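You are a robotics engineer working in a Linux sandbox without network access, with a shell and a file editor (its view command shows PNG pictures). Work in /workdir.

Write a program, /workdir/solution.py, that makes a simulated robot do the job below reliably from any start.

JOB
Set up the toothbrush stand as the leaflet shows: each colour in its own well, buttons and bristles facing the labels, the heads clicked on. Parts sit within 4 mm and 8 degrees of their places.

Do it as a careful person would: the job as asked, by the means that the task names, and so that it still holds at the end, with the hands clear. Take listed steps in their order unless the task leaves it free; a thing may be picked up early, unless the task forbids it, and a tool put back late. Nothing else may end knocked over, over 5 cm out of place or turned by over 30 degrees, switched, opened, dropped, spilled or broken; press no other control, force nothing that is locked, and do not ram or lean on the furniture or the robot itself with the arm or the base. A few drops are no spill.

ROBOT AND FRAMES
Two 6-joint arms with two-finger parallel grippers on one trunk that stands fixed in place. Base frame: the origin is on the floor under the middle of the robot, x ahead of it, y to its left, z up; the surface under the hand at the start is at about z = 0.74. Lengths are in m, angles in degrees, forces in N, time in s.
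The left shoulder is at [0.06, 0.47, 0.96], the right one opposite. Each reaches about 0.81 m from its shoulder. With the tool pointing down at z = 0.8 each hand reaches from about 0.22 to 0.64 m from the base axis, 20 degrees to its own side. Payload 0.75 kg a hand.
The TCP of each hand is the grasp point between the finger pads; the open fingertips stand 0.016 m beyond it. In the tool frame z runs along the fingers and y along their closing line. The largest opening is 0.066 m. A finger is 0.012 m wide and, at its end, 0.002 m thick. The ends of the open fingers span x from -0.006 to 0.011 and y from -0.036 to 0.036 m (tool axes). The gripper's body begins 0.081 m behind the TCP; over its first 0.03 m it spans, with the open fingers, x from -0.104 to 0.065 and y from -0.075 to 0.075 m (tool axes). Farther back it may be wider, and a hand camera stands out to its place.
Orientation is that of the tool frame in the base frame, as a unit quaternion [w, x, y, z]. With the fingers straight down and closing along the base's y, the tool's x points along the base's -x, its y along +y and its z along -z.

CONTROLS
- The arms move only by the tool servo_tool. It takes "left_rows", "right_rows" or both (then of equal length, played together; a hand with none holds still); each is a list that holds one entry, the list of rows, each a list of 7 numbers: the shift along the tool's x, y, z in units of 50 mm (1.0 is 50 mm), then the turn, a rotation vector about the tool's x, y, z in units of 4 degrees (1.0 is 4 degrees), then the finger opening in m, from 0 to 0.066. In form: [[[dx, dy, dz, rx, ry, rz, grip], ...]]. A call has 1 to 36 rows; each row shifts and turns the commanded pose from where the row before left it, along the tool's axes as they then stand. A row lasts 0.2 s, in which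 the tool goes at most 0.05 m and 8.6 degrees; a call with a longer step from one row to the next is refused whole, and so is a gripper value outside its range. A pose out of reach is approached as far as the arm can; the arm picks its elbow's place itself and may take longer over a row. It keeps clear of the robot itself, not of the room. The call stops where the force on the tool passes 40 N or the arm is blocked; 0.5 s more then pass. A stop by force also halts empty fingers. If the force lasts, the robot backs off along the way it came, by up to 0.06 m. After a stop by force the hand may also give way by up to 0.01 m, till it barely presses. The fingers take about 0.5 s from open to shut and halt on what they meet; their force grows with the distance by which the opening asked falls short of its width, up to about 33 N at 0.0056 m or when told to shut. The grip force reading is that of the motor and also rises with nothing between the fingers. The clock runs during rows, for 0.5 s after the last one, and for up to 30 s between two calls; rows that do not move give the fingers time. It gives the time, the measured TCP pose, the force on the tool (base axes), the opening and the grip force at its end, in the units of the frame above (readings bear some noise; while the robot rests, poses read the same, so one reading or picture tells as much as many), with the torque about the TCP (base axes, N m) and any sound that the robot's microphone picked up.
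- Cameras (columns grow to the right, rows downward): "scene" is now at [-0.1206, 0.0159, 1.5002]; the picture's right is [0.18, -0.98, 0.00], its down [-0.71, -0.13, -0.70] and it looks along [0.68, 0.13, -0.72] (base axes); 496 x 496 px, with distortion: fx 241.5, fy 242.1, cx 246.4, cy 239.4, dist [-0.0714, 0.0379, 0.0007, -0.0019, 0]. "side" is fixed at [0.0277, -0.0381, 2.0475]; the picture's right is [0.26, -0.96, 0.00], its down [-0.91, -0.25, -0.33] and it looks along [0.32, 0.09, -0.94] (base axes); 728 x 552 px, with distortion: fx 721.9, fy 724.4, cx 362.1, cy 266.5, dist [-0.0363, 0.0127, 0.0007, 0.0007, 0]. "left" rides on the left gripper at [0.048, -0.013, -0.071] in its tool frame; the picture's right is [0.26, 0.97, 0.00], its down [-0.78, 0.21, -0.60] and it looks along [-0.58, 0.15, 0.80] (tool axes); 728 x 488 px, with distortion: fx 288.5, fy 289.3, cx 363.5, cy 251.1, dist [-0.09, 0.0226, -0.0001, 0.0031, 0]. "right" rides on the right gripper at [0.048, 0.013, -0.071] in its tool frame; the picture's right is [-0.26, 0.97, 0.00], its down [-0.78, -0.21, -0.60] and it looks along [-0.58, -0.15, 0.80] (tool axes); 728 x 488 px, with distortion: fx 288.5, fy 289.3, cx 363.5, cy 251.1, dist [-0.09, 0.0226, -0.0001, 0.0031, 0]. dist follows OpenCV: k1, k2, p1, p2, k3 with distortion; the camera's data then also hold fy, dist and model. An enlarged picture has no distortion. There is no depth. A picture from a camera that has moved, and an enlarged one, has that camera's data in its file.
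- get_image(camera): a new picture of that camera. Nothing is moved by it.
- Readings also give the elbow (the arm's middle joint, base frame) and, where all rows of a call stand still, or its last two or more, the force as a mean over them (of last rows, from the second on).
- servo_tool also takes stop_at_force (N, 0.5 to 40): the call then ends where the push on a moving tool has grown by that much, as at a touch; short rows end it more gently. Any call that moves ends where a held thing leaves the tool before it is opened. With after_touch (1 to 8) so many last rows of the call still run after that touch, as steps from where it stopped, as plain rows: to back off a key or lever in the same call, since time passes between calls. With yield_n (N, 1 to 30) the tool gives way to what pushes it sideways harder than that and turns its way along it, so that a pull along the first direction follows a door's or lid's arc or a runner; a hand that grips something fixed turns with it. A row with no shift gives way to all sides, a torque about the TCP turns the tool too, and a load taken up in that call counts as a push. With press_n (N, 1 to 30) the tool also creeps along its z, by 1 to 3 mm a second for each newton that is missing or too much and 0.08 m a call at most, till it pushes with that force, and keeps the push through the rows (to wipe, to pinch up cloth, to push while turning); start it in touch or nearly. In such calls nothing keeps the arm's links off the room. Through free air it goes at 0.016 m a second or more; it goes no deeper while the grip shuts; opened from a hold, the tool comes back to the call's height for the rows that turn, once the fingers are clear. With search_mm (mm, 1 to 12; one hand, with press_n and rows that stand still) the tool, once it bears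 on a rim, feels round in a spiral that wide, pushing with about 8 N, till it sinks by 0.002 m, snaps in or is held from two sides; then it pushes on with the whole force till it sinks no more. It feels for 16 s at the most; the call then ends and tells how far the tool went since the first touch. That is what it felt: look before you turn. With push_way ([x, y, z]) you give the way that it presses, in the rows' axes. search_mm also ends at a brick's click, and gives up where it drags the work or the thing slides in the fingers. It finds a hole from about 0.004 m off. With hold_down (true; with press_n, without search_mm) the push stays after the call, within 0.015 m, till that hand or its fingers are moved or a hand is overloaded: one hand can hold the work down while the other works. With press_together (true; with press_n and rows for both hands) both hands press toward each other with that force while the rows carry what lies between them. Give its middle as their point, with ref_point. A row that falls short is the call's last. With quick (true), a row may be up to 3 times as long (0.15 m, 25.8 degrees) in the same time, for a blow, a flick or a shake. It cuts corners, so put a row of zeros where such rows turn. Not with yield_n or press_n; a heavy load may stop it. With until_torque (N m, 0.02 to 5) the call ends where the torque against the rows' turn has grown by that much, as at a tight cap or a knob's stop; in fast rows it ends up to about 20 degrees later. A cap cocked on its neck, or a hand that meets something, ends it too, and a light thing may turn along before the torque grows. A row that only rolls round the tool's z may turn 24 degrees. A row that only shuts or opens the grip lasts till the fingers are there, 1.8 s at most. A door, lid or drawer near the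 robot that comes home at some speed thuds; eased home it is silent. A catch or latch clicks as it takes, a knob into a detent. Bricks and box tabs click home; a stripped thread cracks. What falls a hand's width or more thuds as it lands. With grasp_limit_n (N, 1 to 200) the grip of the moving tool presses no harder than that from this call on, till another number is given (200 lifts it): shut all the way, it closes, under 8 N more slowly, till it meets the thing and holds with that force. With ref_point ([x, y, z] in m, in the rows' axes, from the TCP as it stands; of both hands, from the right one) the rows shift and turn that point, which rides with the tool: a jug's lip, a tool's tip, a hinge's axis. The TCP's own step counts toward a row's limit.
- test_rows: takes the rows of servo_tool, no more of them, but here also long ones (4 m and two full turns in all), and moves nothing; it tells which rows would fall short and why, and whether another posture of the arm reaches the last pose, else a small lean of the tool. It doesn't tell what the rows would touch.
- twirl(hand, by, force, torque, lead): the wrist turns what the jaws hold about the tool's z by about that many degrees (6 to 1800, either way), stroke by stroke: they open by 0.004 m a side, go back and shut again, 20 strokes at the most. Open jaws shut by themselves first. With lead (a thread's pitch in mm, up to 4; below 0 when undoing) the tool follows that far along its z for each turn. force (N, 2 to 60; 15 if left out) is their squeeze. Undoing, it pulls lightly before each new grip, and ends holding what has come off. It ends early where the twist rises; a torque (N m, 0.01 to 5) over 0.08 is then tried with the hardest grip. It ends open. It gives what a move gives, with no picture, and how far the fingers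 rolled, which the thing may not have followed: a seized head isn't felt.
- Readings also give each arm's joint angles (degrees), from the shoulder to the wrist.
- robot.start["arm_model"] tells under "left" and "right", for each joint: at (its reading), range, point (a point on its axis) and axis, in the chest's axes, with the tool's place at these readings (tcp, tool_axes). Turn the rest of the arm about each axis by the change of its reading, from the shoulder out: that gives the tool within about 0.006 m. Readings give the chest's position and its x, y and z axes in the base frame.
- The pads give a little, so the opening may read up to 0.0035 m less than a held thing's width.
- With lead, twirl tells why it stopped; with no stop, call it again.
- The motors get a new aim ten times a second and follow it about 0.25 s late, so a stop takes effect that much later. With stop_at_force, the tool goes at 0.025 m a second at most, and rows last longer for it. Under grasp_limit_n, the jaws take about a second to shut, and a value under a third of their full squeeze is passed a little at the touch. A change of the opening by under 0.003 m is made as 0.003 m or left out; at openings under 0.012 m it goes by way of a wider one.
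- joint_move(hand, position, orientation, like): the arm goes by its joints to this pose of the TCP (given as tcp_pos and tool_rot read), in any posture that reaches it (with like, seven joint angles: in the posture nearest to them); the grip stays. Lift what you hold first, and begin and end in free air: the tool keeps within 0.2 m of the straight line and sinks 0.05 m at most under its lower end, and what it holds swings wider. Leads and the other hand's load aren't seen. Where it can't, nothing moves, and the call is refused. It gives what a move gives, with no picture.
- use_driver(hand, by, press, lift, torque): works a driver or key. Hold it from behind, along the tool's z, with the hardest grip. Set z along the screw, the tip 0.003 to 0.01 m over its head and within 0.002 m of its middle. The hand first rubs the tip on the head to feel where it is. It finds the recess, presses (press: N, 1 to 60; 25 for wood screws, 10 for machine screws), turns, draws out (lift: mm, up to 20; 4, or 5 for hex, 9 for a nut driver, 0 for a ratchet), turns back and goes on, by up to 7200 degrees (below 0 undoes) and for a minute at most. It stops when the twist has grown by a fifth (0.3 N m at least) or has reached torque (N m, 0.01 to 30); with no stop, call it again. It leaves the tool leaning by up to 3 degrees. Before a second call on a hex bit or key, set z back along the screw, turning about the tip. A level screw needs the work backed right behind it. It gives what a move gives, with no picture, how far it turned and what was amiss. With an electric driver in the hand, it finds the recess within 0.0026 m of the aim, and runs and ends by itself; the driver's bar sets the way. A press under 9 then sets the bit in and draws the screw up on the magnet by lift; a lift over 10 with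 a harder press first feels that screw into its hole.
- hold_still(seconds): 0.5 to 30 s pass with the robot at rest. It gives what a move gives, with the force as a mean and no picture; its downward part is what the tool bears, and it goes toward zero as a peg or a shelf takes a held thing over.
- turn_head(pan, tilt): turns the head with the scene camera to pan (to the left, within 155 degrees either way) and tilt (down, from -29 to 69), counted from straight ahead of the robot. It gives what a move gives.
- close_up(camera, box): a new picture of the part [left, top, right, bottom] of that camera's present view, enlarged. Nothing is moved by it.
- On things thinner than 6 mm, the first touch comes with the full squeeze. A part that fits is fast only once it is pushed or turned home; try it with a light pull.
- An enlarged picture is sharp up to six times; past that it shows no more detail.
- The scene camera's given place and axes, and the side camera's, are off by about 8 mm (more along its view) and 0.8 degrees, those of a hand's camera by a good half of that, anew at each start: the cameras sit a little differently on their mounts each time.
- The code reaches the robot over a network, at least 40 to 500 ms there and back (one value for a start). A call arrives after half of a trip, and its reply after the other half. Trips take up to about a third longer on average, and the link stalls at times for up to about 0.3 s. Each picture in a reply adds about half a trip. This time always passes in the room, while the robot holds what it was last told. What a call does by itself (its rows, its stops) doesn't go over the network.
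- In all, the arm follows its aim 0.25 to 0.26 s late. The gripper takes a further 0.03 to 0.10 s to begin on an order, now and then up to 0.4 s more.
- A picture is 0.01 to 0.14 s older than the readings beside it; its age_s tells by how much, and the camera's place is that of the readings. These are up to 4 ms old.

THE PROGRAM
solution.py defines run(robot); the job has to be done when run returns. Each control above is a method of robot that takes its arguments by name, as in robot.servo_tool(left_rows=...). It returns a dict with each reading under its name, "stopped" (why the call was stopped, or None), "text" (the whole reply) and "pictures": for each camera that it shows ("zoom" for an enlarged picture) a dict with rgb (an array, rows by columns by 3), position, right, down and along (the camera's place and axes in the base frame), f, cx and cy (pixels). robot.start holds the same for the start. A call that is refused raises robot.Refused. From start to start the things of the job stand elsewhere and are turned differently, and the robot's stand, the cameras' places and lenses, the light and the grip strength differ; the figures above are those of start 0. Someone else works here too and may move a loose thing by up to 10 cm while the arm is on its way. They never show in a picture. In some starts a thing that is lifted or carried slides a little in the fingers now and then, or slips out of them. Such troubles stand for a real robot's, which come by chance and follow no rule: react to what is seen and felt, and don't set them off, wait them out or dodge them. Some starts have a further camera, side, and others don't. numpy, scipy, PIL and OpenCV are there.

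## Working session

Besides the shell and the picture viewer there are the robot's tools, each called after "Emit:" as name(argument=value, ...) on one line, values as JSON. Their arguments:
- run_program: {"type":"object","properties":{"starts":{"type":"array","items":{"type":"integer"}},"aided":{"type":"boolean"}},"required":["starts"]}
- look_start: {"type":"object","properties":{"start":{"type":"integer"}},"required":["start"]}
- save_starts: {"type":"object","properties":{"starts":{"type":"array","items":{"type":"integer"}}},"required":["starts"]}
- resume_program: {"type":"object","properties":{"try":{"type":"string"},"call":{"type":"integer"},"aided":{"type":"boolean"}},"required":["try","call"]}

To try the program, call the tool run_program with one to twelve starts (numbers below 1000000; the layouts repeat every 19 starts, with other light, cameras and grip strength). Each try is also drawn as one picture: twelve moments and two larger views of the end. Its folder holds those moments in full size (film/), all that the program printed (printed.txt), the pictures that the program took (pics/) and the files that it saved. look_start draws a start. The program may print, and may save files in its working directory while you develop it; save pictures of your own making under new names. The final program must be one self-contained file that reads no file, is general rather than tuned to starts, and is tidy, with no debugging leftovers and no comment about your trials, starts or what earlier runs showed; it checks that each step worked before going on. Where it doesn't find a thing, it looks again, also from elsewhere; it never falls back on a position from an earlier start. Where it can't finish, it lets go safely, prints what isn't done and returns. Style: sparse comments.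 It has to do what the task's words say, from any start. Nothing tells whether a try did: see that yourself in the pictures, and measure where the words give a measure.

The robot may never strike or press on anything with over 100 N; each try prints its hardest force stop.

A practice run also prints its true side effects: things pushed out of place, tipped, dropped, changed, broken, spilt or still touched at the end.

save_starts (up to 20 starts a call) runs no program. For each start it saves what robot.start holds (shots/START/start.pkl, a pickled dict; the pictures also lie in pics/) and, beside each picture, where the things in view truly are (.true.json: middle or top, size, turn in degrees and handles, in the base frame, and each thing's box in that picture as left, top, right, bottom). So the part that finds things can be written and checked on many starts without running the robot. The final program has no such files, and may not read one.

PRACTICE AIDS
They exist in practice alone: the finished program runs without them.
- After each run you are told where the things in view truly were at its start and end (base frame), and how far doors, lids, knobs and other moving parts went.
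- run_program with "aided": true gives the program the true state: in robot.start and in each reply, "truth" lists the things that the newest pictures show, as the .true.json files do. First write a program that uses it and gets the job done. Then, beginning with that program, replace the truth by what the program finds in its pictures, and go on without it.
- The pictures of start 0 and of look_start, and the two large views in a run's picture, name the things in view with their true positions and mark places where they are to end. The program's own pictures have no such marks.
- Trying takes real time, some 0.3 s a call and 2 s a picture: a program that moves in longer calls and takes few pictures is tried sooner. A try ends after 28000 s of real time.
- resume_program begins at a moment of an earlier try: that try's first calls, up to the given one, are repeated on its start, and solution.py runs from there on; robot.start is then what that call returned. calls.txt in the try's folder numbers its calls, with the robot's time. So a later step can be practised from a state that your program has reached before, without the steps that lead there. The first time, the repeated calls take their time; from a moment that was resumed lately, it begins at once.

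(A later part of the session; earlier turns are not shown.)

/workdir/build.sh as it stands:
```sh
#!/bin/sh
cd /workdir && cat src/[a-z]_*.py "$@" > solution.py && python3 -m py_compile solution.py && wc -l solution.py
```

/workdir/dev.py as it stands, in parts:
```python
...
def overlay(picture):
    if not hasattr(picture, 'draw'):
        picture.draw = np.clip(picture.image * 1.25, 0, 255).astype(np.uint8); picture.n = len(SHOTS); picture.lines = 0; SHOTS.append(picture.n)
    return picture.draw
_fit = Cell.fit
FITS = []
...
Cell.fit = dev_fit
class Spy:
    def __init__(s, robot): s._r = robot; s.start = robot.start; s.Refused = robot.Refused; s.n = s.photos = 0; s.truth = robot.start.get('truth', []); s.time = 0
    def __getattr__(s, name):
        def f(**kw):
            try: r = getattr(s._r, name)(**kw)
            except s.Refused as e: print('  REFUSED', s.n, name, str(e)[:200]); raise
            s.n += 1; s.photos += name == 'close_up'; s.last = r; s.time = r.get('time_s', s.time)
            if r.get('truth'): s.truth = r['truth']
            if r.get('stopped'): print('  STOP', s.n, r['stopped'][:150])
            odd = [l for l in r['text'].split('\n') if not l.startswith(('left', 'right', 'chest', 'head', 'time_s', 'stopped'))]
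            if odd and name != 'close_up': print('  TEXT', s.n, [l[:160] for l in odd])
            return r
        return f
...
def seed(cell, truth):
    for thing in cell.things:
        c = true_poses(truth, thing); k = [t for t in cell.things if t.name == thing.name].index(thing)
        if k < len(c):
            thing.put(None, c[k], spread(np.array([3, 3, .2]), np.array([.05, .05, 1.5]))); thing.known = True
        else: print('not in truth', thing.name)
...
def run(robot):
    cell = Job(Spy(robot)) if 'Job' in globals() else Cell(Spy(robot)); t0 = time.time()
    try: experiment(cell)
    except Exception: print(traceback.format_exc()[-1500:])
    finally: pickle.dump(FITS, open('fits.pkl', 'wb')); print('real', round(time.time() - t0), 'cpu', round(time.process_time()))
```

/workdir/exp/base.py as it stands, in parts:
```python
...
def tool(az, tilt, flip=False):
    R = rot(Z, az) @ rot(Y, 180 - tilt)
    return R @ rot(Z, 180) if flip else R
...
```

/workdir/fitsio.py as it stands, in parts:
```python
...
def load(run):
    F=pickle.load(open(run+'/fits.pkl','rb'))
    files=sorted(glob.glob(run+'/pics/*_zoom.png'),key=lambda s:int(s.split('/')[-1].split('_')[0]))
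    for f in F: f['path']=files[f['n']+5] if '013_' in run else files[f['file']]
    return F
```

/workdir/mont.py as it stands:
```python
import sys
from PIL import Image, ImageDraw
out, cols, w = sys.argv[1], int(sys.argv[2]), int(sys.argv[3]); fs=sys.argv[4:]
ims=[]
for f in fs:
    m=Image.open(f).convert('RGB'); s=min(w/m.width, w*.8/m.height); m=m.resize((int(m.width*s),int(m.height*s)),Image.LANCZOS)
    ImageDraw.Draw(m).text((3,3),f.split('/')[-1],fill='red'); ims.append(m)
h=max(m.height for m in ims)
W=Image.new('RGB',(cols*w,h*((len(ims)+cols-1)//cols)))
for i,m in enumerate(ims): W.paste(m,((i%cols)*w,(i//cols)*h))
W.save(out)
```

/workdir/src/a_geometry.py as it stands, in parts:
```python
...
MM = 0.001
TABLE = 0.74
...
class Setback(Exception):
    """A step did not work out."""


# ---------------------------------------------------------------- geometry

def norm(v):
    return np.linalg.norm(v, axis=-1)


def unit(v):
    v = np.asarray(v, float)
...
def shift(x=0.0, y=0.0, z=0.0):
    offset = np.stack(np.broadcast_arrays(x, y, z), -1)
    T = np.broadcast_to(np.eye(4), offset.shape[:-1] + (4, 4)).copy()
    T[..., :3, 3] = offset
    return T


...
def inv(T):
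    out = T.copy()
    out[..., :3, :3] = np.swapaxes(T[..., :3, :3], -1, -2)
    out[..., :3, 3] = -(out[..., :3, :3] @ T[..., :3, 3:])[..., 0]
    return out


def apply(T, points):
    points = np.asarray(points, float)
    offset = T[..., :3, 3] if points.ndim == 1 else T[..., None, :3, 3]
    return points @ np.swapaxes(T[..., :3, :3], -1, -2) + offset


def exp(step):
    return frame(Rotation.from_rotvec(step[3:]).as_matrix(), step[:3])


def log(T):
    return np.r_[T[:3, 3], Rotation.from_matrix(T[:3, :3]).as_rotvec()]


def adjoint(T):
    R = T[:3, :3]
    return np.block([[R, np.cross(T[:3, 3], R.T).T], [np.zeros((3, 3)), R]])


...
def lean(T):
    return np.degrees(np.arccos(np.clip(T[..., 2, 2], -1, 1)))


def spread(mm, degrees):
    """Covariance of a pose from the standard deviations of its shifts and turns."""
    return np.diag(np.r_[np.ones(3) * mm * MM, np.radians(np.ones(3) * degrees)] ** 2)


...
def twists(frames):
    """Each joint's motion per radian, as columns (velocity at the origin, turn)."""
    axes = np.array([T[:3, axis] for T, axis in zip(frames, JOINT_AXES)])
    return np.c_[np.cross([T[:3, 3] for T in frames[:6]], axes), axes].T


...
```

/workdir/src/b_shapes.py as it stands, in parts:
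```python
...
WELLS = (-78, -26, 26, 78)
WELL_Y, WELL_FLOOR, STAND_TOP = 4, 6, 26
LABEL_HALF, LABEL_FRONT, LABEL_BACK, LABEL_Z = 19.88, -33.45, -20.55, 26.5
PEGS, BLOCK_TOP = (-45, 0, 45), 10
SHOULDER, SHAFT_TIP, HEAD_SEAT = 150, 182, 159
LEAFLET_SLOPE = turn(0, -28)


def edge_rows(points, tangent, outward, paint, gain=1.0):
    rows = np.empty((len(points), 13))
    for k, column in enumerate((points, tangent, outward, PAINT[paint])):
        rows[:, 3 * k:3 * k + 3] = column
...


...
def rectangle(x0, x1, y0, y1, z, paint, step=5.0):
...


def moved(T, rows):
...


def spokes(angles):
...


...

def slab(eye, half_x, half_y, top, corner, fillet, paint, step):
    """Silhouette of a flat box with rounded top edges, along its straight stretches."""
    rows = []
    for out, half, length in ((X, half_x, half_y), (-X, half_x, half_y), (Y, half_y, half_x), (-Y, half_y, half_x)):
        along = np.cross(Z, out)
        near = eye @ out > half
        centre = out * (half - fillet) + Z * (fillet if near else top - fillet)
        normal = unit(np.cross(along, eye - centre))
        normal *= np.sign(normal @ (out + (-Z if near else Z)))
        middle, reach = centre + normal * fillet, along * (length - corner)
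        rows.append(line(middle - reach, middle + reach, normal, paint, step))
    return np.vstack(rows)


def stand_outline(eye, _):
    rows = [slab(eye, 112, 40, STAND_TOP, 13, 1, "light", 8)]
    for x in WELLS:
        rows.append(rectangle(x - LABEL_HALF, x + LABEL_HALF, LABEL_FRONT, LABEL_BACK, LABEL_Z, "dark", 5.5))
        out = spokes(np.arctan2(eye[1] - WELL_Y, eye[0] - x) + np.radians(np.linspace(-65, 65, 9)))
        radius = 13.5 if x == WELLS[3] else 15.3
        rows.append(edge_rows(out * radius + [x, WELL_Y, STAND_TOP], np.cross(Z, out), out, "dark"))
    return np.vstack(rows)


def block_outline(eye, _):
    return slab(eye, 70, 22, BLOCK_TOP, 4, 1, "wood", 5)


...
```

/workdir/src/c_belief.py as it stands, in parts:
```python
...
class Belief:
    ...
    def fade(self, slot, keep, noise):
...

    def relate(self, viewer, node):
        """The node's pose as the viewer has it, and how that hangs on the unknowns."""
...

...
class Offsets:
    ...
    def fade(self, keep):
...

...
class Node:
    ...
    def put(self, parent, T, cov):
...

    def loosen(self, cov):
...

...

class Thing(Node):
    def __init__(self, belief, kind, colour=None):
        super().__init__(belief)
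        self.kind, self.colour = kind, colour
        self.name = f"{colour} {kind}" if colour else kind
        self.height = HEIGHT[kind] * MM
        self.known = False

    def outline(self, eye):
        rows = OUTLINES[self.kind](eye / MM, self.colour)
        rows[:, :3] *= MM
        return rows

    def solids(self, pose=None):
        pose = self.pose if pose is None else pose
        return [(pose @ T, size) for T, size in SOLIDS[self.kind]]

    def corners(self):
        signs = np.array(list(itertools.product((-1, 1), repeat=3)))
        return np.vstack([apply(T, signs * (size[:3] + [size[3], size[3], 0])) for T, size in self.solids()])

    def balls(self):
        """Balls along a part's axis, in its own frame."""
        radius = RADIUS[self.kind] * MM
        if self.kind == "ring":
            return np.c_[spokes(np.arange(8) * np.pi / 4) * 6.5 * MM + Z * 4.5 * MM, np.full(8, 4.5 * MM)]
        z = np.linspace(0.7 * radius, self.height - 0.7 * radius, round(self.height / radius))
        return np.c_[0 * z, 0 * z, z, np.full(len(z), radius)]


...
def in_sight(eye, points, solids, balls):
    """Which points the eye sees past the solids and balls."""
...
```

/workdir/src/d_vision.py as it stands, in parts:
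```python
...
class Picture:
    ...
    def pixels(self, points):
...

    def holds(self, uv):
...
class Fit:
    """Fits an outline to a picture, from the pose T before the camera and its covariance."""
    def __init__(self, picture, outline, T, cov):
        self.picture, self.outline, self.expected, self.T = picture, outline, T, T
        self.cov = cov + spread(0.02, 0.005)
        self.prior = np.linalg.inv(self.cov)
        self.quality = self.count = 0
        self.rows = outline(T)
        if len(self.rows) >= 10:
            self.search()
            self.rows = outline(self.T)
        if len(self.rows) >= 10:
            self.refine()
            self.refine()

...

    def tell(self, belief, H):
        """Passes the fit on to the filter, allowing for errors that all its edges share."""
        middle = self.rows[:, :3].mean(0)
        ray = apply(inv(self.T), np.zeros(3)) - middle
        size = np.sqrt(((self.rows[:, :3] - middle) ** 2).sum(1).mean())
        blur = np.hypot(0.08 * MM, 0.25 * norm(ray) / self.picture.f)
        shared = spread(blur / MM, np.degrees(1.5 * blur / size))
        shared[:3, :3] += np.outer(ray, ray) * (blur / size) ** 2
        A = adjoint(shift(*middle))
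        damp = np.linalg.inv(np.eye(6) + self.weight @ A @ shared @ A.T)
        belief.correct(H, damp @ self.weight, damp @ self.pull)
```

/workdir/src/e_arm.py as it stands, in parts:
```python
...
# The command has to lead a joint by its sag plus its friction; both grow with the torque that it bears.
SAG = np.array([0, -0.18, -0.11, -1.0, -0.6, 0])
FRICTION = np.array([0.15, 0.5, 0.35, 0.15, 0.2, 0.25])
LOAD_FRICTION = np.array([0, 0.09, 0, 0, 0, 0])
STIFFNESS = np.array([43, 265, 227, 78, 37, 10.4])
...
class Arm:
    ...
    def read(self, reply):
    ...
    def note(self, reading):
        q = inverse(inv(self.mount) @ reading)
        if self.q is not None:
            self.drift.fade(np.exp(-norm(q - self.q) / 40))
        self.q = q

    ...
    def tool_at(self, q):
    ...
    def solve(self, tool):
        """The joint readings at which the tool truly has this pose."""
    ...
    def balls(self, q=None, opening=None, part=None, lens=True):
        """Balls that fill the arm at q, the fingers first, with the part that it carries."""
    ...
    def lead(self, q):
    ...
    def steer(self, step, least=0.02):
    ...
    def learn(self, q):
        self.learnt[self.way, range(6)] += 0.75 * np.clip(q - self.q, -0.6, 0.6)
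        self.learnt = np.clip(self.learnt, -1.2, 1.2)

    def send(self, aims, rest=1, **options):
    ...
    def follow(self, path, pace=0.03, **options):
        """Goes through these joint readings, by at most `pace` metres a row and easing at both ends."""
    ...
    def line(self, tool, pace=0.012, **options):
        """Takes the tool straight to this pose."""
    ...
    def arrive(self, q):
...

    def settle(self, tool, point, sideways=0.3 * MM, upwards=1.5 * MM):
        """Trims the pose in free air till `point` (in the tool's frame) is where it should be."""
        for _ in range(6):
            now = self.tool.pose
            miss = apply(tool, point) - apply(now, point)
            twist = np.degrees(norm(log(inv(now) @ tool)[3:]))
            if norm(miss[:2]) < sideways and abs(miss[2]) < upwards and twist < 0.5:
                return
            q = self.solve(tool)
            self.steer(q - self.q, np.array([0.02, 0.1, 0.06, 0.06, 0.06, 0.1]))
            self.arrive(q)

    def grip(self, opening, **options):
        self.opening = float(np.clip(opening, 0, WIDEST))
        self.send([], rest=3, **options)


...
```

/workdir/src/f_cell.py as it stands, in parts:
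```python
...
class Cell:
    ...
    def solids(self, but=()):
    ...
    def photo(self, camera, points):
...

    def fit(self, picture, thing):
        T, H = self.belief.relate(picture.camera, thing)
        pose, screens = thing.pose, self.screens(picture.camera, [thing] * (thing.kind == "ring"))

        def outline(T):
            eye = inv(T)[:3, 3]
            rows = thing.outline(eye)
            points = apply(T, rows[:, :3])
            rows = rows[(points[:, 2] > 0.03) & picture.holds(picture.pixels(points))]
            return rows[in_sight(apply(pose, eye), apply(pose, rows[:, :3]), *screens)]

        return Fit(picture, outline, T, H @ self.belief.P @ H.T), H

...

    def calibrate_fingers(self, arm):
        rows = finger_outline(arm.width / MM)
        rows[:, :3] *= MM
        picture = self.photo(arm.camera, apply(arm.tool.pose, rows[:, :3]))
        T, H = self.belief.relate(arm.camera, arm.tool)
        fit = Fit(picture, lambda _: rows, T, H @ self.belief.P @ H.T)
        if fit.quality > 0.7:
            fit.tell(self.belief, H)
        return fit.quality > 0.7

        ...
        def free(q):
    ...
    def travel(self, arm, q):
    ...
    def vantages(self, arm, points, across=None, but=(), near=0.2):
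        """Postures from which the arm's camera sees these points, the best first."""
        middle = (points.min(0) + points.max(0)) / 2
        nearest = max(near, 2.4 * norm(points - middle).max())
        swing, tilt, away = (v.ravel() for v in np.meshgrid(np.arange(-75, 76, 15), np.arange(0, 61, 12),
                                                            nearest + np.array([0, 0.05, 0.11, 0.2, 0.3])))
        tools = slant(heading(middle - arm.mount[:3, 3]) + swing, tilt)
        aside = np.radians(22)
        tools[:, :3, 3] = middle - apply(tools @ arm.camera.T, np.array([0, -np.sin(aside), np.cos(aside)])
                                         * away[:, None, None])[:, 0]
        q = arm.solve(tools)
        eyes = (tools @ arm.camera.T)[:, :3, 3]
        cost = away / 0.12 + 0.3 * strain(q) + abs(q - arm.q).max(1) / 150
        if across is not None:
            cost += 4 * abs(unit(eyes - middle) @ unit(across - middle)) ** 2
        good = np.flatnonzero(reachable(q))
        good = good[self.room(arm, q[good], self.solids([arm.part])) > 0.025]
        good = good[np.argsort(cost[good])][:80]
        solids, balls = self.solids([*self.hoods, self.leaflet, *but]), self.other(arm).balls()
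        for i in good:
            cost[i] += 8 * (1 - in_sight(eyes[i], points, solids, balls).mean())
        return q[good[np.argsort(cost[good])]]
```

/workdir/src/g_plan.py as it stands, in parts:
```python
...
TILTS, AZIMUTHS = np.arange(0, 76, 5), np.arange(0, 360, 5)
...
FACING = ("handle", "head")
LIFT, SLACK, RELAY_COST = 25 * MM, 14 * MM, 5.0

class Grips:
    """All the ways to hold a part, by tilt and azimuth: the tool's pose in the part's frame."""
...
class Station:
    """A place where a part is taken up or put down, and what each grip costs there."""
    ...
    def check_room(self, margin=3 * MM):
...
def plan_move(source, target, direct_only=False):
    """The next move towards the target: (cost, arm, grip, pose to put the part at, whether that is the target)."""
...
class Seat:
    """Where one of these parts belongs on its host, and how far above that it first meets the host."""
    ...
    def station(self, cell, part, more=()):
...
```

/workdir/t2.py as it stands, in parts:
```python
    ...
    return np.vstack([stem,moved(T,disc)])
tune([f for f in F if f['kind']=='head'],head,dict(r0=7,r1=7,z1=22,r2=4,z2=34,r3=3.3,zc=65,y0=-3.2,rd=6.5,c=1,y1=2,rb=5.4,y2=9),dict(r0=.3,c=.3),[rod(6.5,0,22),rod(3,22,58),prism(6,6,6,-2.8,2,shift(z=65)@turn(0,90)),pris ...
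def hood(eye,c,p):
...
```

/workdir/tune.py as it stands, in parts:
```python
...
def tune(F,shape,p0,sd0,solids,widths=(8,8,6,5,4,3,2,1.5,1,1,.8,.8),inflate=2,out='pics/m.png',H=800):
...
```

```bash
cd /workdir && python3 - <<'EOF'
s=open('src/e_arm.py').read()
s=s.replace("SAG = np.array([0, -0.18, -0.11, -1.0, -0.6, 0])","SAG = np.array([0, -0.21, -0.105, -0.75, -0.35, 0])")
s=s.replace("FRICTION = np.array([0.15, 0.5, 0.35, 0.15, 0.2, 0.25])","FRICTION = np.array([0.12, 0.52, 0.28, 0.13, 0.19, 0.13])")
s=s.replace("self.drift.fade(np.exp(-norm(q - self.q) / 40))","self.drift.fade(0.95 * np.exp(-norm(q - self.q) / 40))")
s=s.replace("self.learnt[self.way, range(6)] += 0.75 * np.clip(q - self.q, -0.6, 0.6)","self.learnt[self.way, range(6)] += 0.45 * np.clip(q - self.q, -0.6, 0.6)")
a=s.index("    def settle("); b=s.index("    def grip(")
s=s[:a]+'''    def glide(self, tool):
        """A short, straight move in free air."""
        if not self.line(tool):
            raise Setback(f"the {self.side} hand met something")
        self.learn(self.solve(tool))

    def settle(self, tool, point, sideways, upwards=1.5 * MM):
        """Trims the pose in free air till `point` (in the tool's frame) is where it should be."""
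        q = self.solve(tool)
        for _ in range(5):
            miss = apply(tool, point) - apply(self.tool.pose, point)
            if norm(miss[:2]) < sideways and abs(miss[2]) < upwards:
                return
            self.steer(q - self.q, np.array([0.06, 0.2, 0.2, 0.25, 0.25, 0.3]))
            self.send([q + self.lead(q)])
            self.learn(q)

    def push(self, tool, point, force, trim):
        """Winds the joints up so that, at this pose, `point` bears straight down with this force."""
        q = self.solve(tool)
        frames = self.frames(q)
        torque = twists(frames).T @ np.r_[-Z, np.cross(apply(tool, point), -Z)] * force
        return self.send([q + self.lead(q) + np.degrees(torque / STIFFNESS) + trim], rest=2)

'''+s[b:]
open('src/e_arm.py','w').write(s)

s=open('src/c_belief.py').read()
s=s.replace('''        self.known = False

''','''        self.known, self.slack, self.lift = False, 0, LIFT

    def rest(self, parent, T, cov, slack, lift=LIFT):
        """Notes where it now is, how far it might stray from there, and how high it has to go to come free."""
        self.put(parent, T, cov)
        self.known, self.slack, self.lift = True, slack, lift

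''')
s=s.replace('''class Thing(Node):''','''LIFT = 25 * MM


class Thing(Node):''')
open('src/c_belief.py','w').write(s)

s=open('src/f_cell.py').read()
a=s.index("    def fit(self"); b=s.index("    def calibrate_fingers")
s=s[:a]+'''    def fit(self, picture, thing, slack=0):
        T, H = self.belief.relate(picture.camera, thing)
        pose, screens = thing.pose, self.screens(picture.camera, [thing] * (thing.kind == "ring"))

        def outline(T):
            eye = inv(T)[:3, 3]
            rows = thing.outline(eye)
            points = apply(T, rows[:, :3])
            rows = rows[(points[:, 2] > 0.03) & picture.holds(picture.pixels(points))]
            return rows[in_sight(apply(pose, eye), apply(pose, rows[:, :3]), *screens)]

        return Fit(picture, outline, T, H @ self.belief.P @ H.T + slack), H

    def measure(self, picture, thing):
        """True where the picture shows the thing (which is then noted), False where not, None where it cannot."""
        fit, H = self.fit(picture, thing)
        if len(fit.rows) < 14:
            return None
        if fit.quality < 0.93 or fit.surprise > 20:
            loose = max((self.fit(picture, thing, thing.slack * share)[0] for share in (0.1, 1)), key=Fit.merit)
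            if loose.merit() > fit.merit() + 0.08 and loose.count > 20 and loose.quality > 0.7:
                thing.loosen(loose.cov - fit.cov)
                fit = loose
        if fit.quality < 0.6 or fit.surprise > 40:
            return False
        fit.tell(self.belief, H)
        return True

    def look(self, camera, things, points=None):
        """Measures the things in a new picture, and tells how it went for the last of them."""
        picture = self.photo(camera, things[-1].corners() if points is None else points)
        return [self.measure(picture, thing) for thing in things][-1]

'''+s[b:]
open('src/f_cell.py','w').write(s)

s=open('src/d_vision.py').read()
s=s.replace("        self.quality = self.count = 0\n","        self.quality = self.count = self.surprise = 0\n")
s=s.replace('''    def tell(self, belief, H):''','''    def merit(self):
        return self.quality - self.surprise / 300

    def tell(self, belief, H):''')
open('src/d_vision.py','w').write(s)

s=open('src/g_plan.py').read()
s=s.replace("LIFT, SLACK, RELAY_COST = 25 * MM, 14 * MM, 5.0","PLAY, RELAY_COST = 14 * MM, 5.0").replace("SLACK","PLAY")
open('src/g_plan.py','w').write(s)
EOF
cat > src/i_hands.py <<'EOF'


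# ---------------------------------------------------------------- taking and putting

HOVER = 15 * MM
ON_TABLE = spread(np.array([6, 6, 0.1]), np.array([0.05, 0.05, 12]))
IN_SEAT = spread(np.array([1.5, 1.5, 7]), np.array([2, 2, 10]))


class Hands(Cell):
    def withdraw(self, arm):
        self.travel(arm, arm.home)

    def take(self, arm, part, grip):
        grips = Grips(part)
        hold, back = grips.poses[grip], grips.backs[grip]
        self.withdraw(self.other(arm))
        arm.grip(grips.width + PLAY)
        planned = part.pose
        self.travel(arm, arm.solve(planned @ back))
        if not self.look(arm.camera, [part]):
            raise Lost(part)
        if norm((part.pose @ hold - planned @ hold)[:3, 3]) > 8 * MM:
            raise Setback(f"the {part.name} has shifted")
        arm.glide(part.pose @ back)
        arm.glide(part.pose @ hold)
        arm.settle(part.pose @ hold, grips.pad, 0.9 * MM, 1.2 * MM)
        arm.grip(0, grasp_limit_n=grips.squeeze)
        arm.retreat = inv(hold) @ back
        if abs(arm.width - grips.width + 1.3 * MM) > 2.5 * MM:
            self.let_go(arm, part)
            raise Lost(part)
        T, A, lift = inv(arm.tool.pose) @ part.pose, adjoint(hold @ shift(*grips.pad)), part.lift
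        T = shift(y=-apply(T @ hold, grips.pad)[1]) @ T
        if part.parent:
            part.parent.loosen(part.parent.slack * 0.05)
        part.rest(arm.tool, T, A @ spread(np.array([1.5, 0.3, 1]), np.array([1.5, 2.5, 1.5])) @ A.T,
                  A @ spread(np.array([4, 0.3, 4]), np.array([3, 10, 3])) @ A.T)
        arm.part = part
        arm.line(shift(z=lift) @ arm.tool.pose)

    def let_go(self, arm, part):
        arm.grip(Grips(part).width + PLAY)
        arm.part = None
        arm.line(arm.tool.pose @ arm.retreat)

    def check_hold(self, arm):
        part = arm.part
        if arm.width < Grips(part).width - 5 * MM:
            arm.part = None
            raise Lost(part)

    def sight(self, arm, host, T):
        """Measures the held part against its seat, from three sides."""
        part, other = arm.part, self.other(arm)
        foot = part.pose[:3, 3]
        near = foot + np.array([(x, y, z) for x in (-1, 1) for y in (-1, 1) for z in (-1, 0.5)]) * 0.03
        points = np.vstack([near, part.corners()])
        seen = [self.look(camera, [host, part], points) for camera in (arm.camera, self.camera)]
        for q in self.vantages(other, near, across=arm.camera.pose[:3, 3], but=[part, host])[:1]:
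            self.travel(other, q)
            seen.append(self.look(other.camera, [host, part], points))
        if not any(seen):
            raise Setback(f"the {part.name} is not in the hand as it should be")

    def insert(self, arm, seat, T):
        part, host = arm.part, seat.host

        def above(height):
            return shift(z=height) @ host.pose @ T @ inv(part.T)

        def offset():
            return inv(host.pose @ T) @ part.pose

        def sinks(height):
            return arm.line(above(height), 0.008) and offset()[2, 3] < height + 3.5 * MM

        self.travel(arm, arm.solve(above(seat.entry + HOVER)))
        end = HEAD_TRAVEL if part.kind == "head" else 0
        for _ in range(4):
            self.check_hold(arm)
            part.loosen(part.slack * 0.01)
            self.sight(arm, host, T)
            for height in (8 * MM, 3 * MM):
                arm.glide(above(seat.entry + height))
            arm.settle(above(seat.entry + 3 * MM), part.T[:3, 3], 0.7 * MM)
            first = seat.entry - 7 * MM
            if all(sinks(height) for height in np.linspace(first, end, 2 + int((first - end) / 0.015))):
                self.look(arm.camera, [part])
                if norm(offset()[:2, 3]) < 3 * MM and offset()[2, 3] < end + 3.5 * MM and lean(offset()) < 4:
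                    return
            arm.line(shift(z=seat.entry + HOVER - offset()[2, 3]) @ arm.tool.pose)
            host.loosen(host.slack * 0.02)
        raise Setback(f"the {part.name} does not go in")

    def press_home(self, arm, seat, T):
        part, trim = arm.part, np.zeros(6)
        self.clicked = False

        def level():
            return shift(z=(part.pose - seat.pose)[2, 3]) @ seat.host.pose @ T @ inv(part.T)

        for force in range(3, 37, 3):
            pushed = arm.push(level(), part.T[:3, 3], force, trim)
            trim += 0.6 * (arm.solve(level()) - arm.q)
            if self.clicked or not pushed:
                break
        arm.push(level(), part.T[:3, 3], 0, 0)
EOF
python3 - <<'EOF'
s=open('/workdir/src/a_geometry.py').read()
s=s.replace('''    """A step did not work out."""
''','''    """A step did not work out."""


class Lost(Setback):
    """A thing is not where it was thought to be."""

    def __init__(self, thing):
        super().__init__(f"the {thing.name} is not where it was")
        self.thing = thing
''')
open('/workdir/src/a_geometry.py','w').write(s)
s=open('/workdir/src/b_shapes.py').read()
s=s.replace("SHOULDER, SHAFT_TIP, HEAD_SEAT = 150, 182, 159\n","SHOULDER, SHAFT_TIP, HEAD_SEAT = 150, 182, 159\nHEAD_TRAVEL = 14 * MM\n")
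open('/workdir/src/b_shapes.py','w').write(s)

s=open('/workdir/dev.py').read()
a=s.index("_fit = Cell.fit"); b=s.index("class Spy")
s=s[:a]+'''FITS = []; LAST = []; TRACE = []
_fit = Cell.fit
def dev_fit(self, picture, thing, slack=0):
    fit, H = _fit(self, picture, thing, slack); LAST.append(fit); return fit, H
Cell.fit = dev_fit
_tell = Fit.tell
def dev_tell(self, belief, H): self.told = True; _tell(self, belief, H)
Fit.tell = dev_tell
_measure = Cell.measure
def dev_measure(self, picture, thing):
    LAST.clear(); before = thing.pose; r = _measure(self, picture, thing); k = ([i for i, f in enumerate(LAST) if hasattr(f, 'told')] + [0])[0]; fit = LAST[k]
    if hasattr(fit, 'miss'):
        im = overlay(picture); uv = picture.pixels(apply(fit.T, fit.rows[:, :3]))
        for p, m in zip(uv, fit.miss): cv2.circle(im, tuple(int(v) for v in p * 8), 11, (0, 255, 0) if abs(m) < 1.2 else (255, 0, 0), -1, cv2.LINE_AA, 3)
        picture.lines += 1
        cv2.putText(im, f'{picture.n} {picture.camera.name} {thing.name} q{fit.quality:.2f} n{len(fit.rows)} s{fit.surprise:.0f} k{k}', (3, 16 + 14 * picture.lines), 0, .5, (255, 255, 0), 1)
        cv2.imwrite(f'o{picture.n:03d}.jpg', im[..., ::-1])
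        FITS.append(dict(n=picture.n, cam=picture.camera.name, kind=thing.kind, colour=thing.colour, T=fit.T, T0=fit.expected, cov=fit.cov, rows=fit.rows.astype(np.float32), miss=fit.miss, f=picture.f, c=picture.centre, file=picture.file, q=fit.quality, s=fit.surprise, k=k, held=thing.parent in [a.tool for a in self.arms], balance=picture.camera.balance))
    picture.notes = getattr(picture, 'notes', '') + f" {thing.kind}:{ {True: '', False: 'NO ', None: '-'}[r]}" + (f"{fit.quality:.2f}/s{fit.surprise:.0f}/n{len(fit.rows)}" + f"/LOOSE{k}" * (k > 0) + f"/d{norm((thing.pose - before)[:3, 3]) * 1e3:.1f}" if r is not None else '')
    self.picture = picture
    return r
Cell.measure = dev_measure
_look = Cell.look
def dev_look(self, camera, things, points=None):
    r = _look(self, camera, things, points); print('   look', camera.name, getattr(self.picture, 'n', ''), self.picture.notes); return r
Cell.look = dev_look
def dev6(T):
    v = log(T); return np.r_[v[:3] * 1e3, np.degrees(v[3:])]
def traced(cls, name):
    inner = getattr(cls, name)
    def f(self, *a, **k):
        r = inner(self, *a, **k); cell = self.cell; seat = getattr(cell, 'aiming', None)
        if seat is not None and self.part is not None:
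            d = dev6(inv(seat[0].host.pose @ seat[1]) @ self.part.pose); TRACE.append((name, self.part.kind, d))
            print('     ', name, d.round(1), *([a[2], np.array(cell.robot.last[self.side + '_force']), a[3]] if name == 'push' else []))
        return r
    setattr(cls, name, f)
for _n in ('line', 'settle', 'push'): traced(Arm, _n)
_insert = Hands.insert
def dev_insert(self, arm, seat, T):
    self.aiming = seat, T; _insert(self, arm, seat, T)
Hands.insert = dev_insert
_take = Hands.take
def dev_take(self, arm, part, grip):
    self.aiming = None; print(part.name, arm.side, 'tilt', TILTS[grip[0]], 'call', self.robot.n); _take(self, arm, part, grip); print('   width', arm.width)
Hands.take = dev_take
def checkpoint(cell):
    robot, cell.robot, cell.picture, cell.aiming = cell.robot, None, None, None
    try: pickle.dump((cell, robot.truth), open(f'state{robot.n:04d}.pkl', 'wb'))
    finally: cell.robot = robot
'''+s[b:]
s=s.replace("thing.put(None, c[k], spread(np.array([3, 3, .2]), np.array([.05, .05, 1.5]))); thing.known = True","thing.rest(None, c[k], spread(np.array([3, 3, .2]), np.array([.05, .05, 1.5])), ON_TABLE)")
s=s.replace("else Cell(Spy(robot))","else Hands(Spy(robot))").replace("pickle.dump(FITS, open('fits.pkl', 'wb'));","pickle.dump(FITS, open('fits.pkl', 'wb')); pickle.dump(TRACE, open('trace.pkl', 'wb'));")
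open('/workdir/dev.py','w').write(s)
EOF
cat > exp/x4.py <<'EOF'
def begin(cell):
    for arm in cell.arms:
        up = shift(z=1.12 - arm.tool.pose[2, 3]) @ arm.tool.pose
        arm.line(shift(*(arm.mount[:3, 3] - up[:3, 3]) * [.15, .15, 0]) @ up, .03)
    for arm in cell.arms:
        arm.follow([arm.home]); arm.arrive(arm.home)
def prepare(cell):
    begin(cell)
    pic = cell.photo(cell.camera, np.array([(x, y, TABLE) for x in (.2, .7) for y in (-.35, .65)]))
    names = {t['name'] for t in cell.robot.truth}
    seed(cell, cell.robot.truth + [t for t in cell.robot.start['truth'] if t['name'] not in names])
    for h in cell.heads: h.rest(cell.block, inv(cell.block.pose) @ h.pose, spread(np.array([.7, .7, .2]), np.array([.3, .3, 2])), IN_SEAT)
    for arm in cell.arms:
        arm.grip(.04); cell.calibrate_fingers(arm)
    for arm in cell.arms:
        for k in range(3):
            qs = cell.vantages(arm, cell.stand.corners(), near=.42 - .04 * k, across=None if k == 0 else arm.camera.pose[:3, 3])
            qs = [q for q in qs if arm.tool_at(q)[2, 3] > 1.0]
            cell.travel(arm, qs[0])
            cell.look(arm.camera, [cell.stand], apply(cell.stand.pose, apply(inv(cell.stand.pose), cell.stand.corners()) * (1.5 if k == 0 else 1)))
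        cell.travel(arm, arm.home)
    cell.look(cell.camera, [cell.stand, cell.block, cell.timer], np.vstack([cell.stand.corners(), cell.block.corners()]))
def do(cell, seat, part):
    cost, arm, grip, pose, final = plan_move(Station(cell, part, part.pose).check_room(), seat.station(cell, part), True)
    T = inv(seat.host.pose) @ pose
    cell.take(arm, part, grip); cell.insert(arm, seat, T)
    if part.kind == 'head':
        cell.press_home(arm, seat, T); cell.look(cell.other(arm).camera, [seat.host, part]); print(dev6(inv(seat.host.pose @ T) @ part.pose))
    cell.let_go(arm, part); seat.host.loosen(seat.host.slack * .01)
    part.rest(seat.host, T, spread(np.array([.4, .4, .5]), np.array([.5, .5, 2])), IN_SEAT)
    cell.look(arm.camera, [seat.host, part]); cell.look(cell.other(arm).camera, [seat.host, part])
    print('   seated', dev6(inv(T) @ part.T), [(t['foot_top_z'], t['tilt'], t['yaw']) for t in cell.robot.truth if norm(np.array(t['centre'][:2]) - part.pose[:2, 3]) < .01])
    checkpoint(cell)
def experiment(cell):
    prepare(cell)
    do(cell, Seat([], cell.stand, (78, 4, 6), 20), cell.timer)
    h = cell.handles[2]
    do(cell, Seat([], cell.stand, (26, 4, 6), 20), h)
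    do(cell, Seat([], h, (0, 0, 150), 32), cell.rings[2])
    do(cell, Seat([], h, (0, 0, 159), 23), cell.heads[0])
    do(cell, Seat([], h, (0, 0, 150), 82), cell.hoods[1])
EOF
./build.sh dev.py exp/x4.py
```

```text
1434 solution.py
```

Emit:
run_program(starts=[0], aided=true)

```text
start 0: the program ran to its end; ended at 149 s after 89 calls; force stops 0; side effects: tb timer is still touched; picture: runs/016_start0/film.png
truly, at the start (base frame, m): toothbrush stand middle [0.361, 0.069, 0.753], turned -67.0 degrees; pink brush handle middle [0.576, 0.253, 0.831], turned -60.0 degrees; pink ring middle [0.482, 0.138, 0.744], turned -134.0 degrees; brush hood middle [0.602, -0.142, 0.785], turned -1.0 degrees; blue brush handle middle [0.357, 0.442, 0.831], turned -138.0 degrees; blue ring middle [0.511, 0.052, 0.744], turned 4.0 degrees; brush hood middle [0.443, -0.1, 0.785], turned -41.0 degrees; green brush handle middle [0.364, 0.325, 0.831], turned -55.0 degrees; green ring middle [0.508, 0.189, 0.744], turned -84.0 degrees; brush hood middle [0.513, -0.231, 0.785], turned -9.0 degrees; sand timer middle [0.486, -0.011, 0.781], turned 127.0 degrees; brush head middle [0.308, -0.129, 0.786], turned -68.0 degrees; brush head middle [0.325, -0.171, 0.786], turned -68.0 degrees; brush head middle [0.341, -0.213, 0.786], turned -68.0 degrees; peg block middle [0.326, -0.171, 0.75], turned -68.0 degrees; toothbrush stand leaflet middle [0.744, 0.161, 0.873], turned -93.0 degrees
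truly, at the end (base frame, m): toothbrush stand middle [0.361, 0.069, 0.753], turned -67.0 degrees; pink brush handle middle [0.576, 0.253, 0.831], turned -60.0 degrees; pink ring middle [0.482, 0.138, 0.744], turned -134.0 degrees; brush hood middle [0.602, -0.142, 0.785], turned -1.0 degrees; blue brush handle middle [0.357, 0.442, 0.831], turned -138.0 degrees; blue ring middle [0.511, 0.052, 0.744], turned 4.0 degrees; brush hood middle [0.443, -0.1, 0.785], turned -41.0 degrees; green brush handle middle [0.364, 0.325, 0.831], turned -55.0 degrees; green ring middle [0.508, 0.189, 0.744], turned -84.0 degrees; brush hood middle [0.513, -0.231, 0.785], turned -9.0 degrees; sand timer middle [0.394, -0.002, 0.82], turned 117.0 degrees; brush head middle [0.308, -0.129, 0.786], turned -68.0 degrees; brush head middle [0.325, -0.171, 0.786], turned -68.0 degrees; brush head middle [0.341, -0.213, 0.786], turned -68.0 degrees; peg block middle [0.326, -0.171, 0.75], turned -68.0 degrees; toothbrush stand leaflet middle [0.744, 0.161, 0.873], turned -93.0 degrees
n143/d0.0 timer:0.95/s3/n40/d0.5
   look right 10  stand:0.93/s11/n114/d1.0 timer:0.80/s13/n96/d1.2
      line [ 0.3 -0.2 27.3  0.2 -0.2  0. ]
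      line [ 0.4  0.  22.8 -0.1 -0.2  0. ]
      settle [ 0.4  0.  22.8 -0.1 -0.2  0. ]
      line [ 0.3 -0.6 13.5 -0.1  0.1 -0.1]
      line [-2.2 -1.   4.8 -0.3  0.5 -0. ]
      line [-1.9 -1.8 34.2 -0.5  0.3 -0.1]
   look left 11  stand:0.97/s2/n38/d0.5 timer:0.88/s2/n104/d1.3
   look scene 12  stand:0.83/s2/n142/d0.4 timer:0.97/s2/n37/d0.3
   look right 13  stand:0.93/s4/n117/d0.2 timer:0.81/s13/n96/d0.8
      line [-0.3 -0.2 27.7 -0.   0.1 -0.1]
      line [ 1.4  1.6 22.   0.3 -0.1 -0. ]
      settle [-1.4 -0.6 23.2  0.2  0.2  0.4]
      line [-0.3 -0.  14.4  0.1  0.1  0.1]
      line [-1.5 -0.8  4.7 -0.1  0.4 -0.1]
      line [ 0.4 -0.1 32.5 -0.2  0.3 -0. ]
   look left 14  stand:0.97/s2/n38/d0.4 timer:0.90/s1/n105/d0.2
   look scene 15  stand:0.84/s1/n142/d0.4 timer:0.94/s0/n34/LOOSE1/d0.6
   look right 16  stand:0.93/s4/n117/d0.2 timer:0.81/s6/n96/d1.0
      line [ 0.8  0.4 29.7  0.   0.1 -0.2]
      line [-0.4  0.3 24.6 -0.   0.2 -0.2]
      settle [-0.3  0.5 23.   0.   0.1 -0.2]
      line [-0.2  0.  13.8  0.   0.  -0. ]
      line [-2.2 -0.1  5.   0.1  0.5  0. ]
      line [-1.6  1.1 33.5  0.5  0.5  0.1]
   look left 17  stand:0.97/s1/n36/d0.3 timer:0.89/s5/n106/d1.4
   look scene 18  stand:0.83/s1/n140/d0.3 timer:0.78/s3/n36/d0.4
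   look right 19  stand:0.91/s2/n116/d0.1 timer:0.75/s11/n97/d0.8
      line [-0.3  0.  27.3  0.1 -0.3  0.2]
      line [ 0.5 -0.2 22.7 -0.2 -0.3 -0.4]
      settle [ 0.5 -0.2 22.7 -0.2 -0.3 -0.4]
      line [ 0.1 -0.6 13.1 -0.2  0.3 -0. ]
      line [-2.1  0.2  4.9  0.1  0.2  0. ]
      line [-0.8  1.  33.2  0.3  0.   0.2]
Traceback (most recent call last):
  File "solution.py", line 1391, in run
    try: experiment(cell)
         ~~~~~~~~~~^^^^^^
  File "solution.py", line 1429, in experiment
    do(cell, Seat([], cell.stand, (78, 4, 6), 20), cell.timer)
    ~~^^^^^^^^^^^^^^^^^^^^^^^^^^^^^^^^^^^^^^^^^^^^^^^^^^^^^^^^
  File "solution.py", line 1419, in do
    cell.take(arm, part, grip); cell.insert(arm, seat, T)
                                ~~~~~~~~~~~^^^^^^^^^^^^^^
  File "solution.py", line 1345, in dev_insert
    self.aiming = seat, T; _insert(self, arm, seat, T)
                           ~~~~~~~^^^^^^^^^^^^^^^^^^^^
  File "solution.py", line 1280, in insert
    raise Setback(f"the {part.name} does not go in")
<run_path>.Setback: the timer does not go in

real 122 cpu 6
```

```bash
cd /workdir && python3 mont.py pics/m.png 3 660 runs/016_start0/o0{11,12,13,16,17,19}.jpg
```

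```text
(no output)
```

View /workdir/pics/m.png

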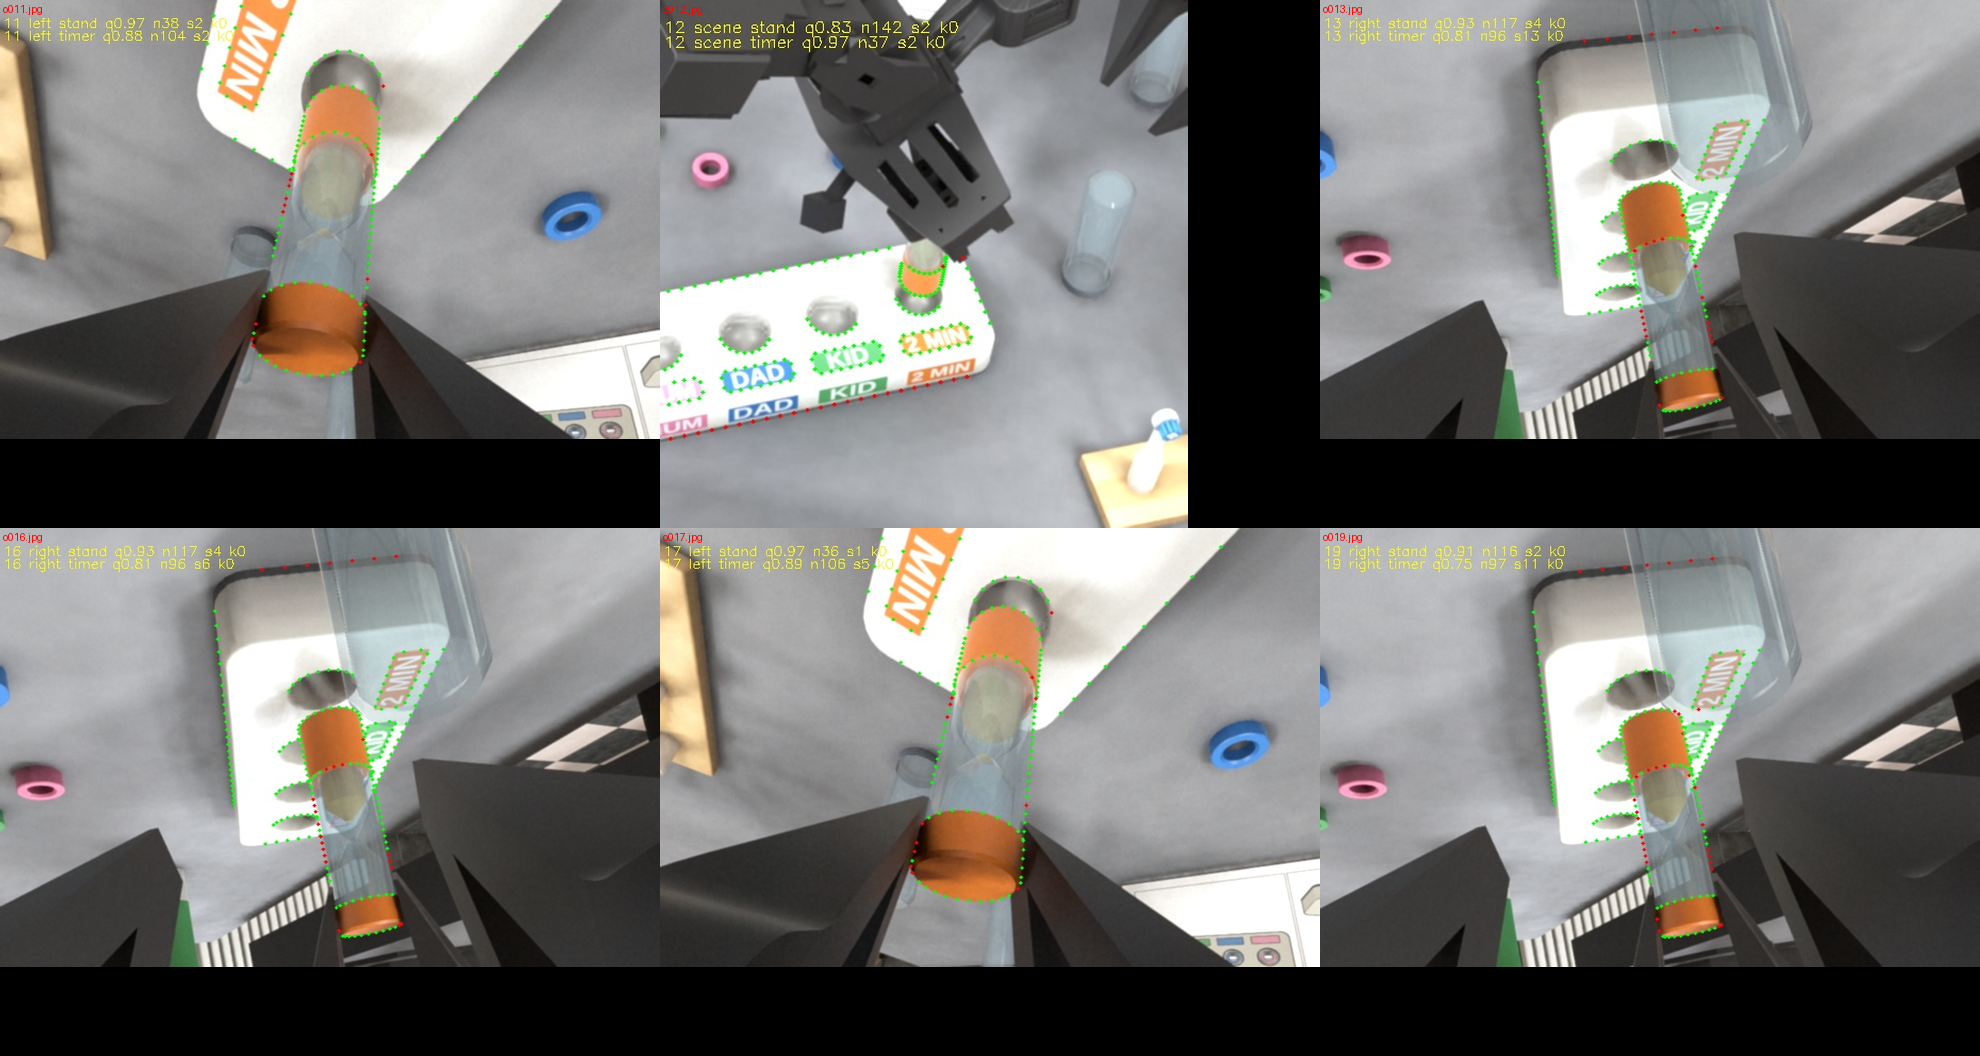

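```bash
cd /workdir && cat > t10.py <<'EOF'
exec(open('tune.py').read())
F=[f for r in ('runs/016_start0','runs/014_start0') for f in fitsio.load(r)]
def stand(eye,_,p):
    rows=[moved(shift(z=p['z0']),slab(eye-Z*p['z0'],p['hx'],p['hy'],26-p['z0'],13,p['fil'],"light",8))]
    for x in WELLS:
        rows.append(rectangle(x-LABEL_HALF,x+LABEL_HALF,LABEL_FRONT,LABEL_BACK,LABEL_Z,"dark",5.5))
        out=spokes(np.arctan2(eye[1]-WELL_Y,eye[0]-x)+np.radians(np.linspace(-65,65,9)))
        rows.append(edge_rows(out*(p['rt'] if x==78 else p['rh'])+[x,p['wy'],STAND_TOP],np.cross(Z,out),out,"dark"))
    return np.vstack(rows)
S=[f for f in F if f['kind']=='stand' and len(f['rows'])>110]; print(len(S))
tune(S[:6]+S[8:22:2],stand,dict(z0=2,hx=112,hy=40,fil=1,rt=13.5,rh=15.3,wy=4),dict(fil=.5),[],widths=(3,2,1.5,1,1,.8),H=200)
def block(eye,_,p): return slab(eye,p['hx'],p['hy'],p['h'],4,1,'wood',5)
tune([f for f in F if f['kind']=='block'],block,dict(hx=70,hy=22,h=10),{},[],out='pics/m2.png',H=300)
EOF
python3 t10.py
```

```text
29
z0=2.87(0.08)  hx=111.97(0.07)  hy=39.98(0.06)  fil=0.44(0.15)  rt=13.35(0.05)  rh=15.11(0.04)  wy=3.93(0.05)
q [0.98 1.   0.99 0.95 1.   0.99 0.72 0.81 0.8  0.78 1.   0.99 1.  ]
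hx=69.97(0.57)  hy=21.91(0.35)  h=9.89(1.41)
q [0.89 0.89]
```

```bash
cd /workdir && python3 - <<'EOF'
s=open('src/b_shapes.py').read()
s=s.replace('''def slab(eye, half_x, half_y, top, corner, fillet, paint, step):
    """Silhouette of a flat box with rounded top edges, along its straight stretches."""''','''def slab(eye, half_x, half_y, bottom, top, corner, fillet, paint, step):
    """Silhouette of a flat box with rounded edges, along its straight stretches."""''')
s=s.replace("Z * (fillet if near else top - fillet)","Z * (bottom + fillet if near else top - fillet)")
s=s.replace('slab(eye, 112, 40, STAND_TOP, 13, 1, "light", 8)','slab(eye, 112, 40, 2.9, STAND_TOP, 13, 0.5, "light", 8)')
s=s.replace("radius = 13.5 if x == WELLS[3] else 15.3","radius = 13.35 if x == WELLS[3] else 15.1")
s=s.replace("slab(eye, 70, 22, BLOCK_TOP, 4, 1,","slab(eye, 70, 22, 0, BLOCK_TOP, 4, 1,")
open('src/b_shapes.py','w').write(s)
s=open('src/f_cell.py').read()
s=s.replace("solids, balls = self.solids([*self.hoods, self.leaflet, *but]), self.other(arm).balls()","solids, balls = self.solids([self.leaflet, *but]), self.other(arm).balls()")
open('src/f_cell.py','w').write(s)
EOF
sed -i 's/(78, 4, 6), 20)/(78, 4, 11), 15)/' exp/x4.py && ./build.sh dev.py exp/x4.py
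```

```text
1434 solution.py
```

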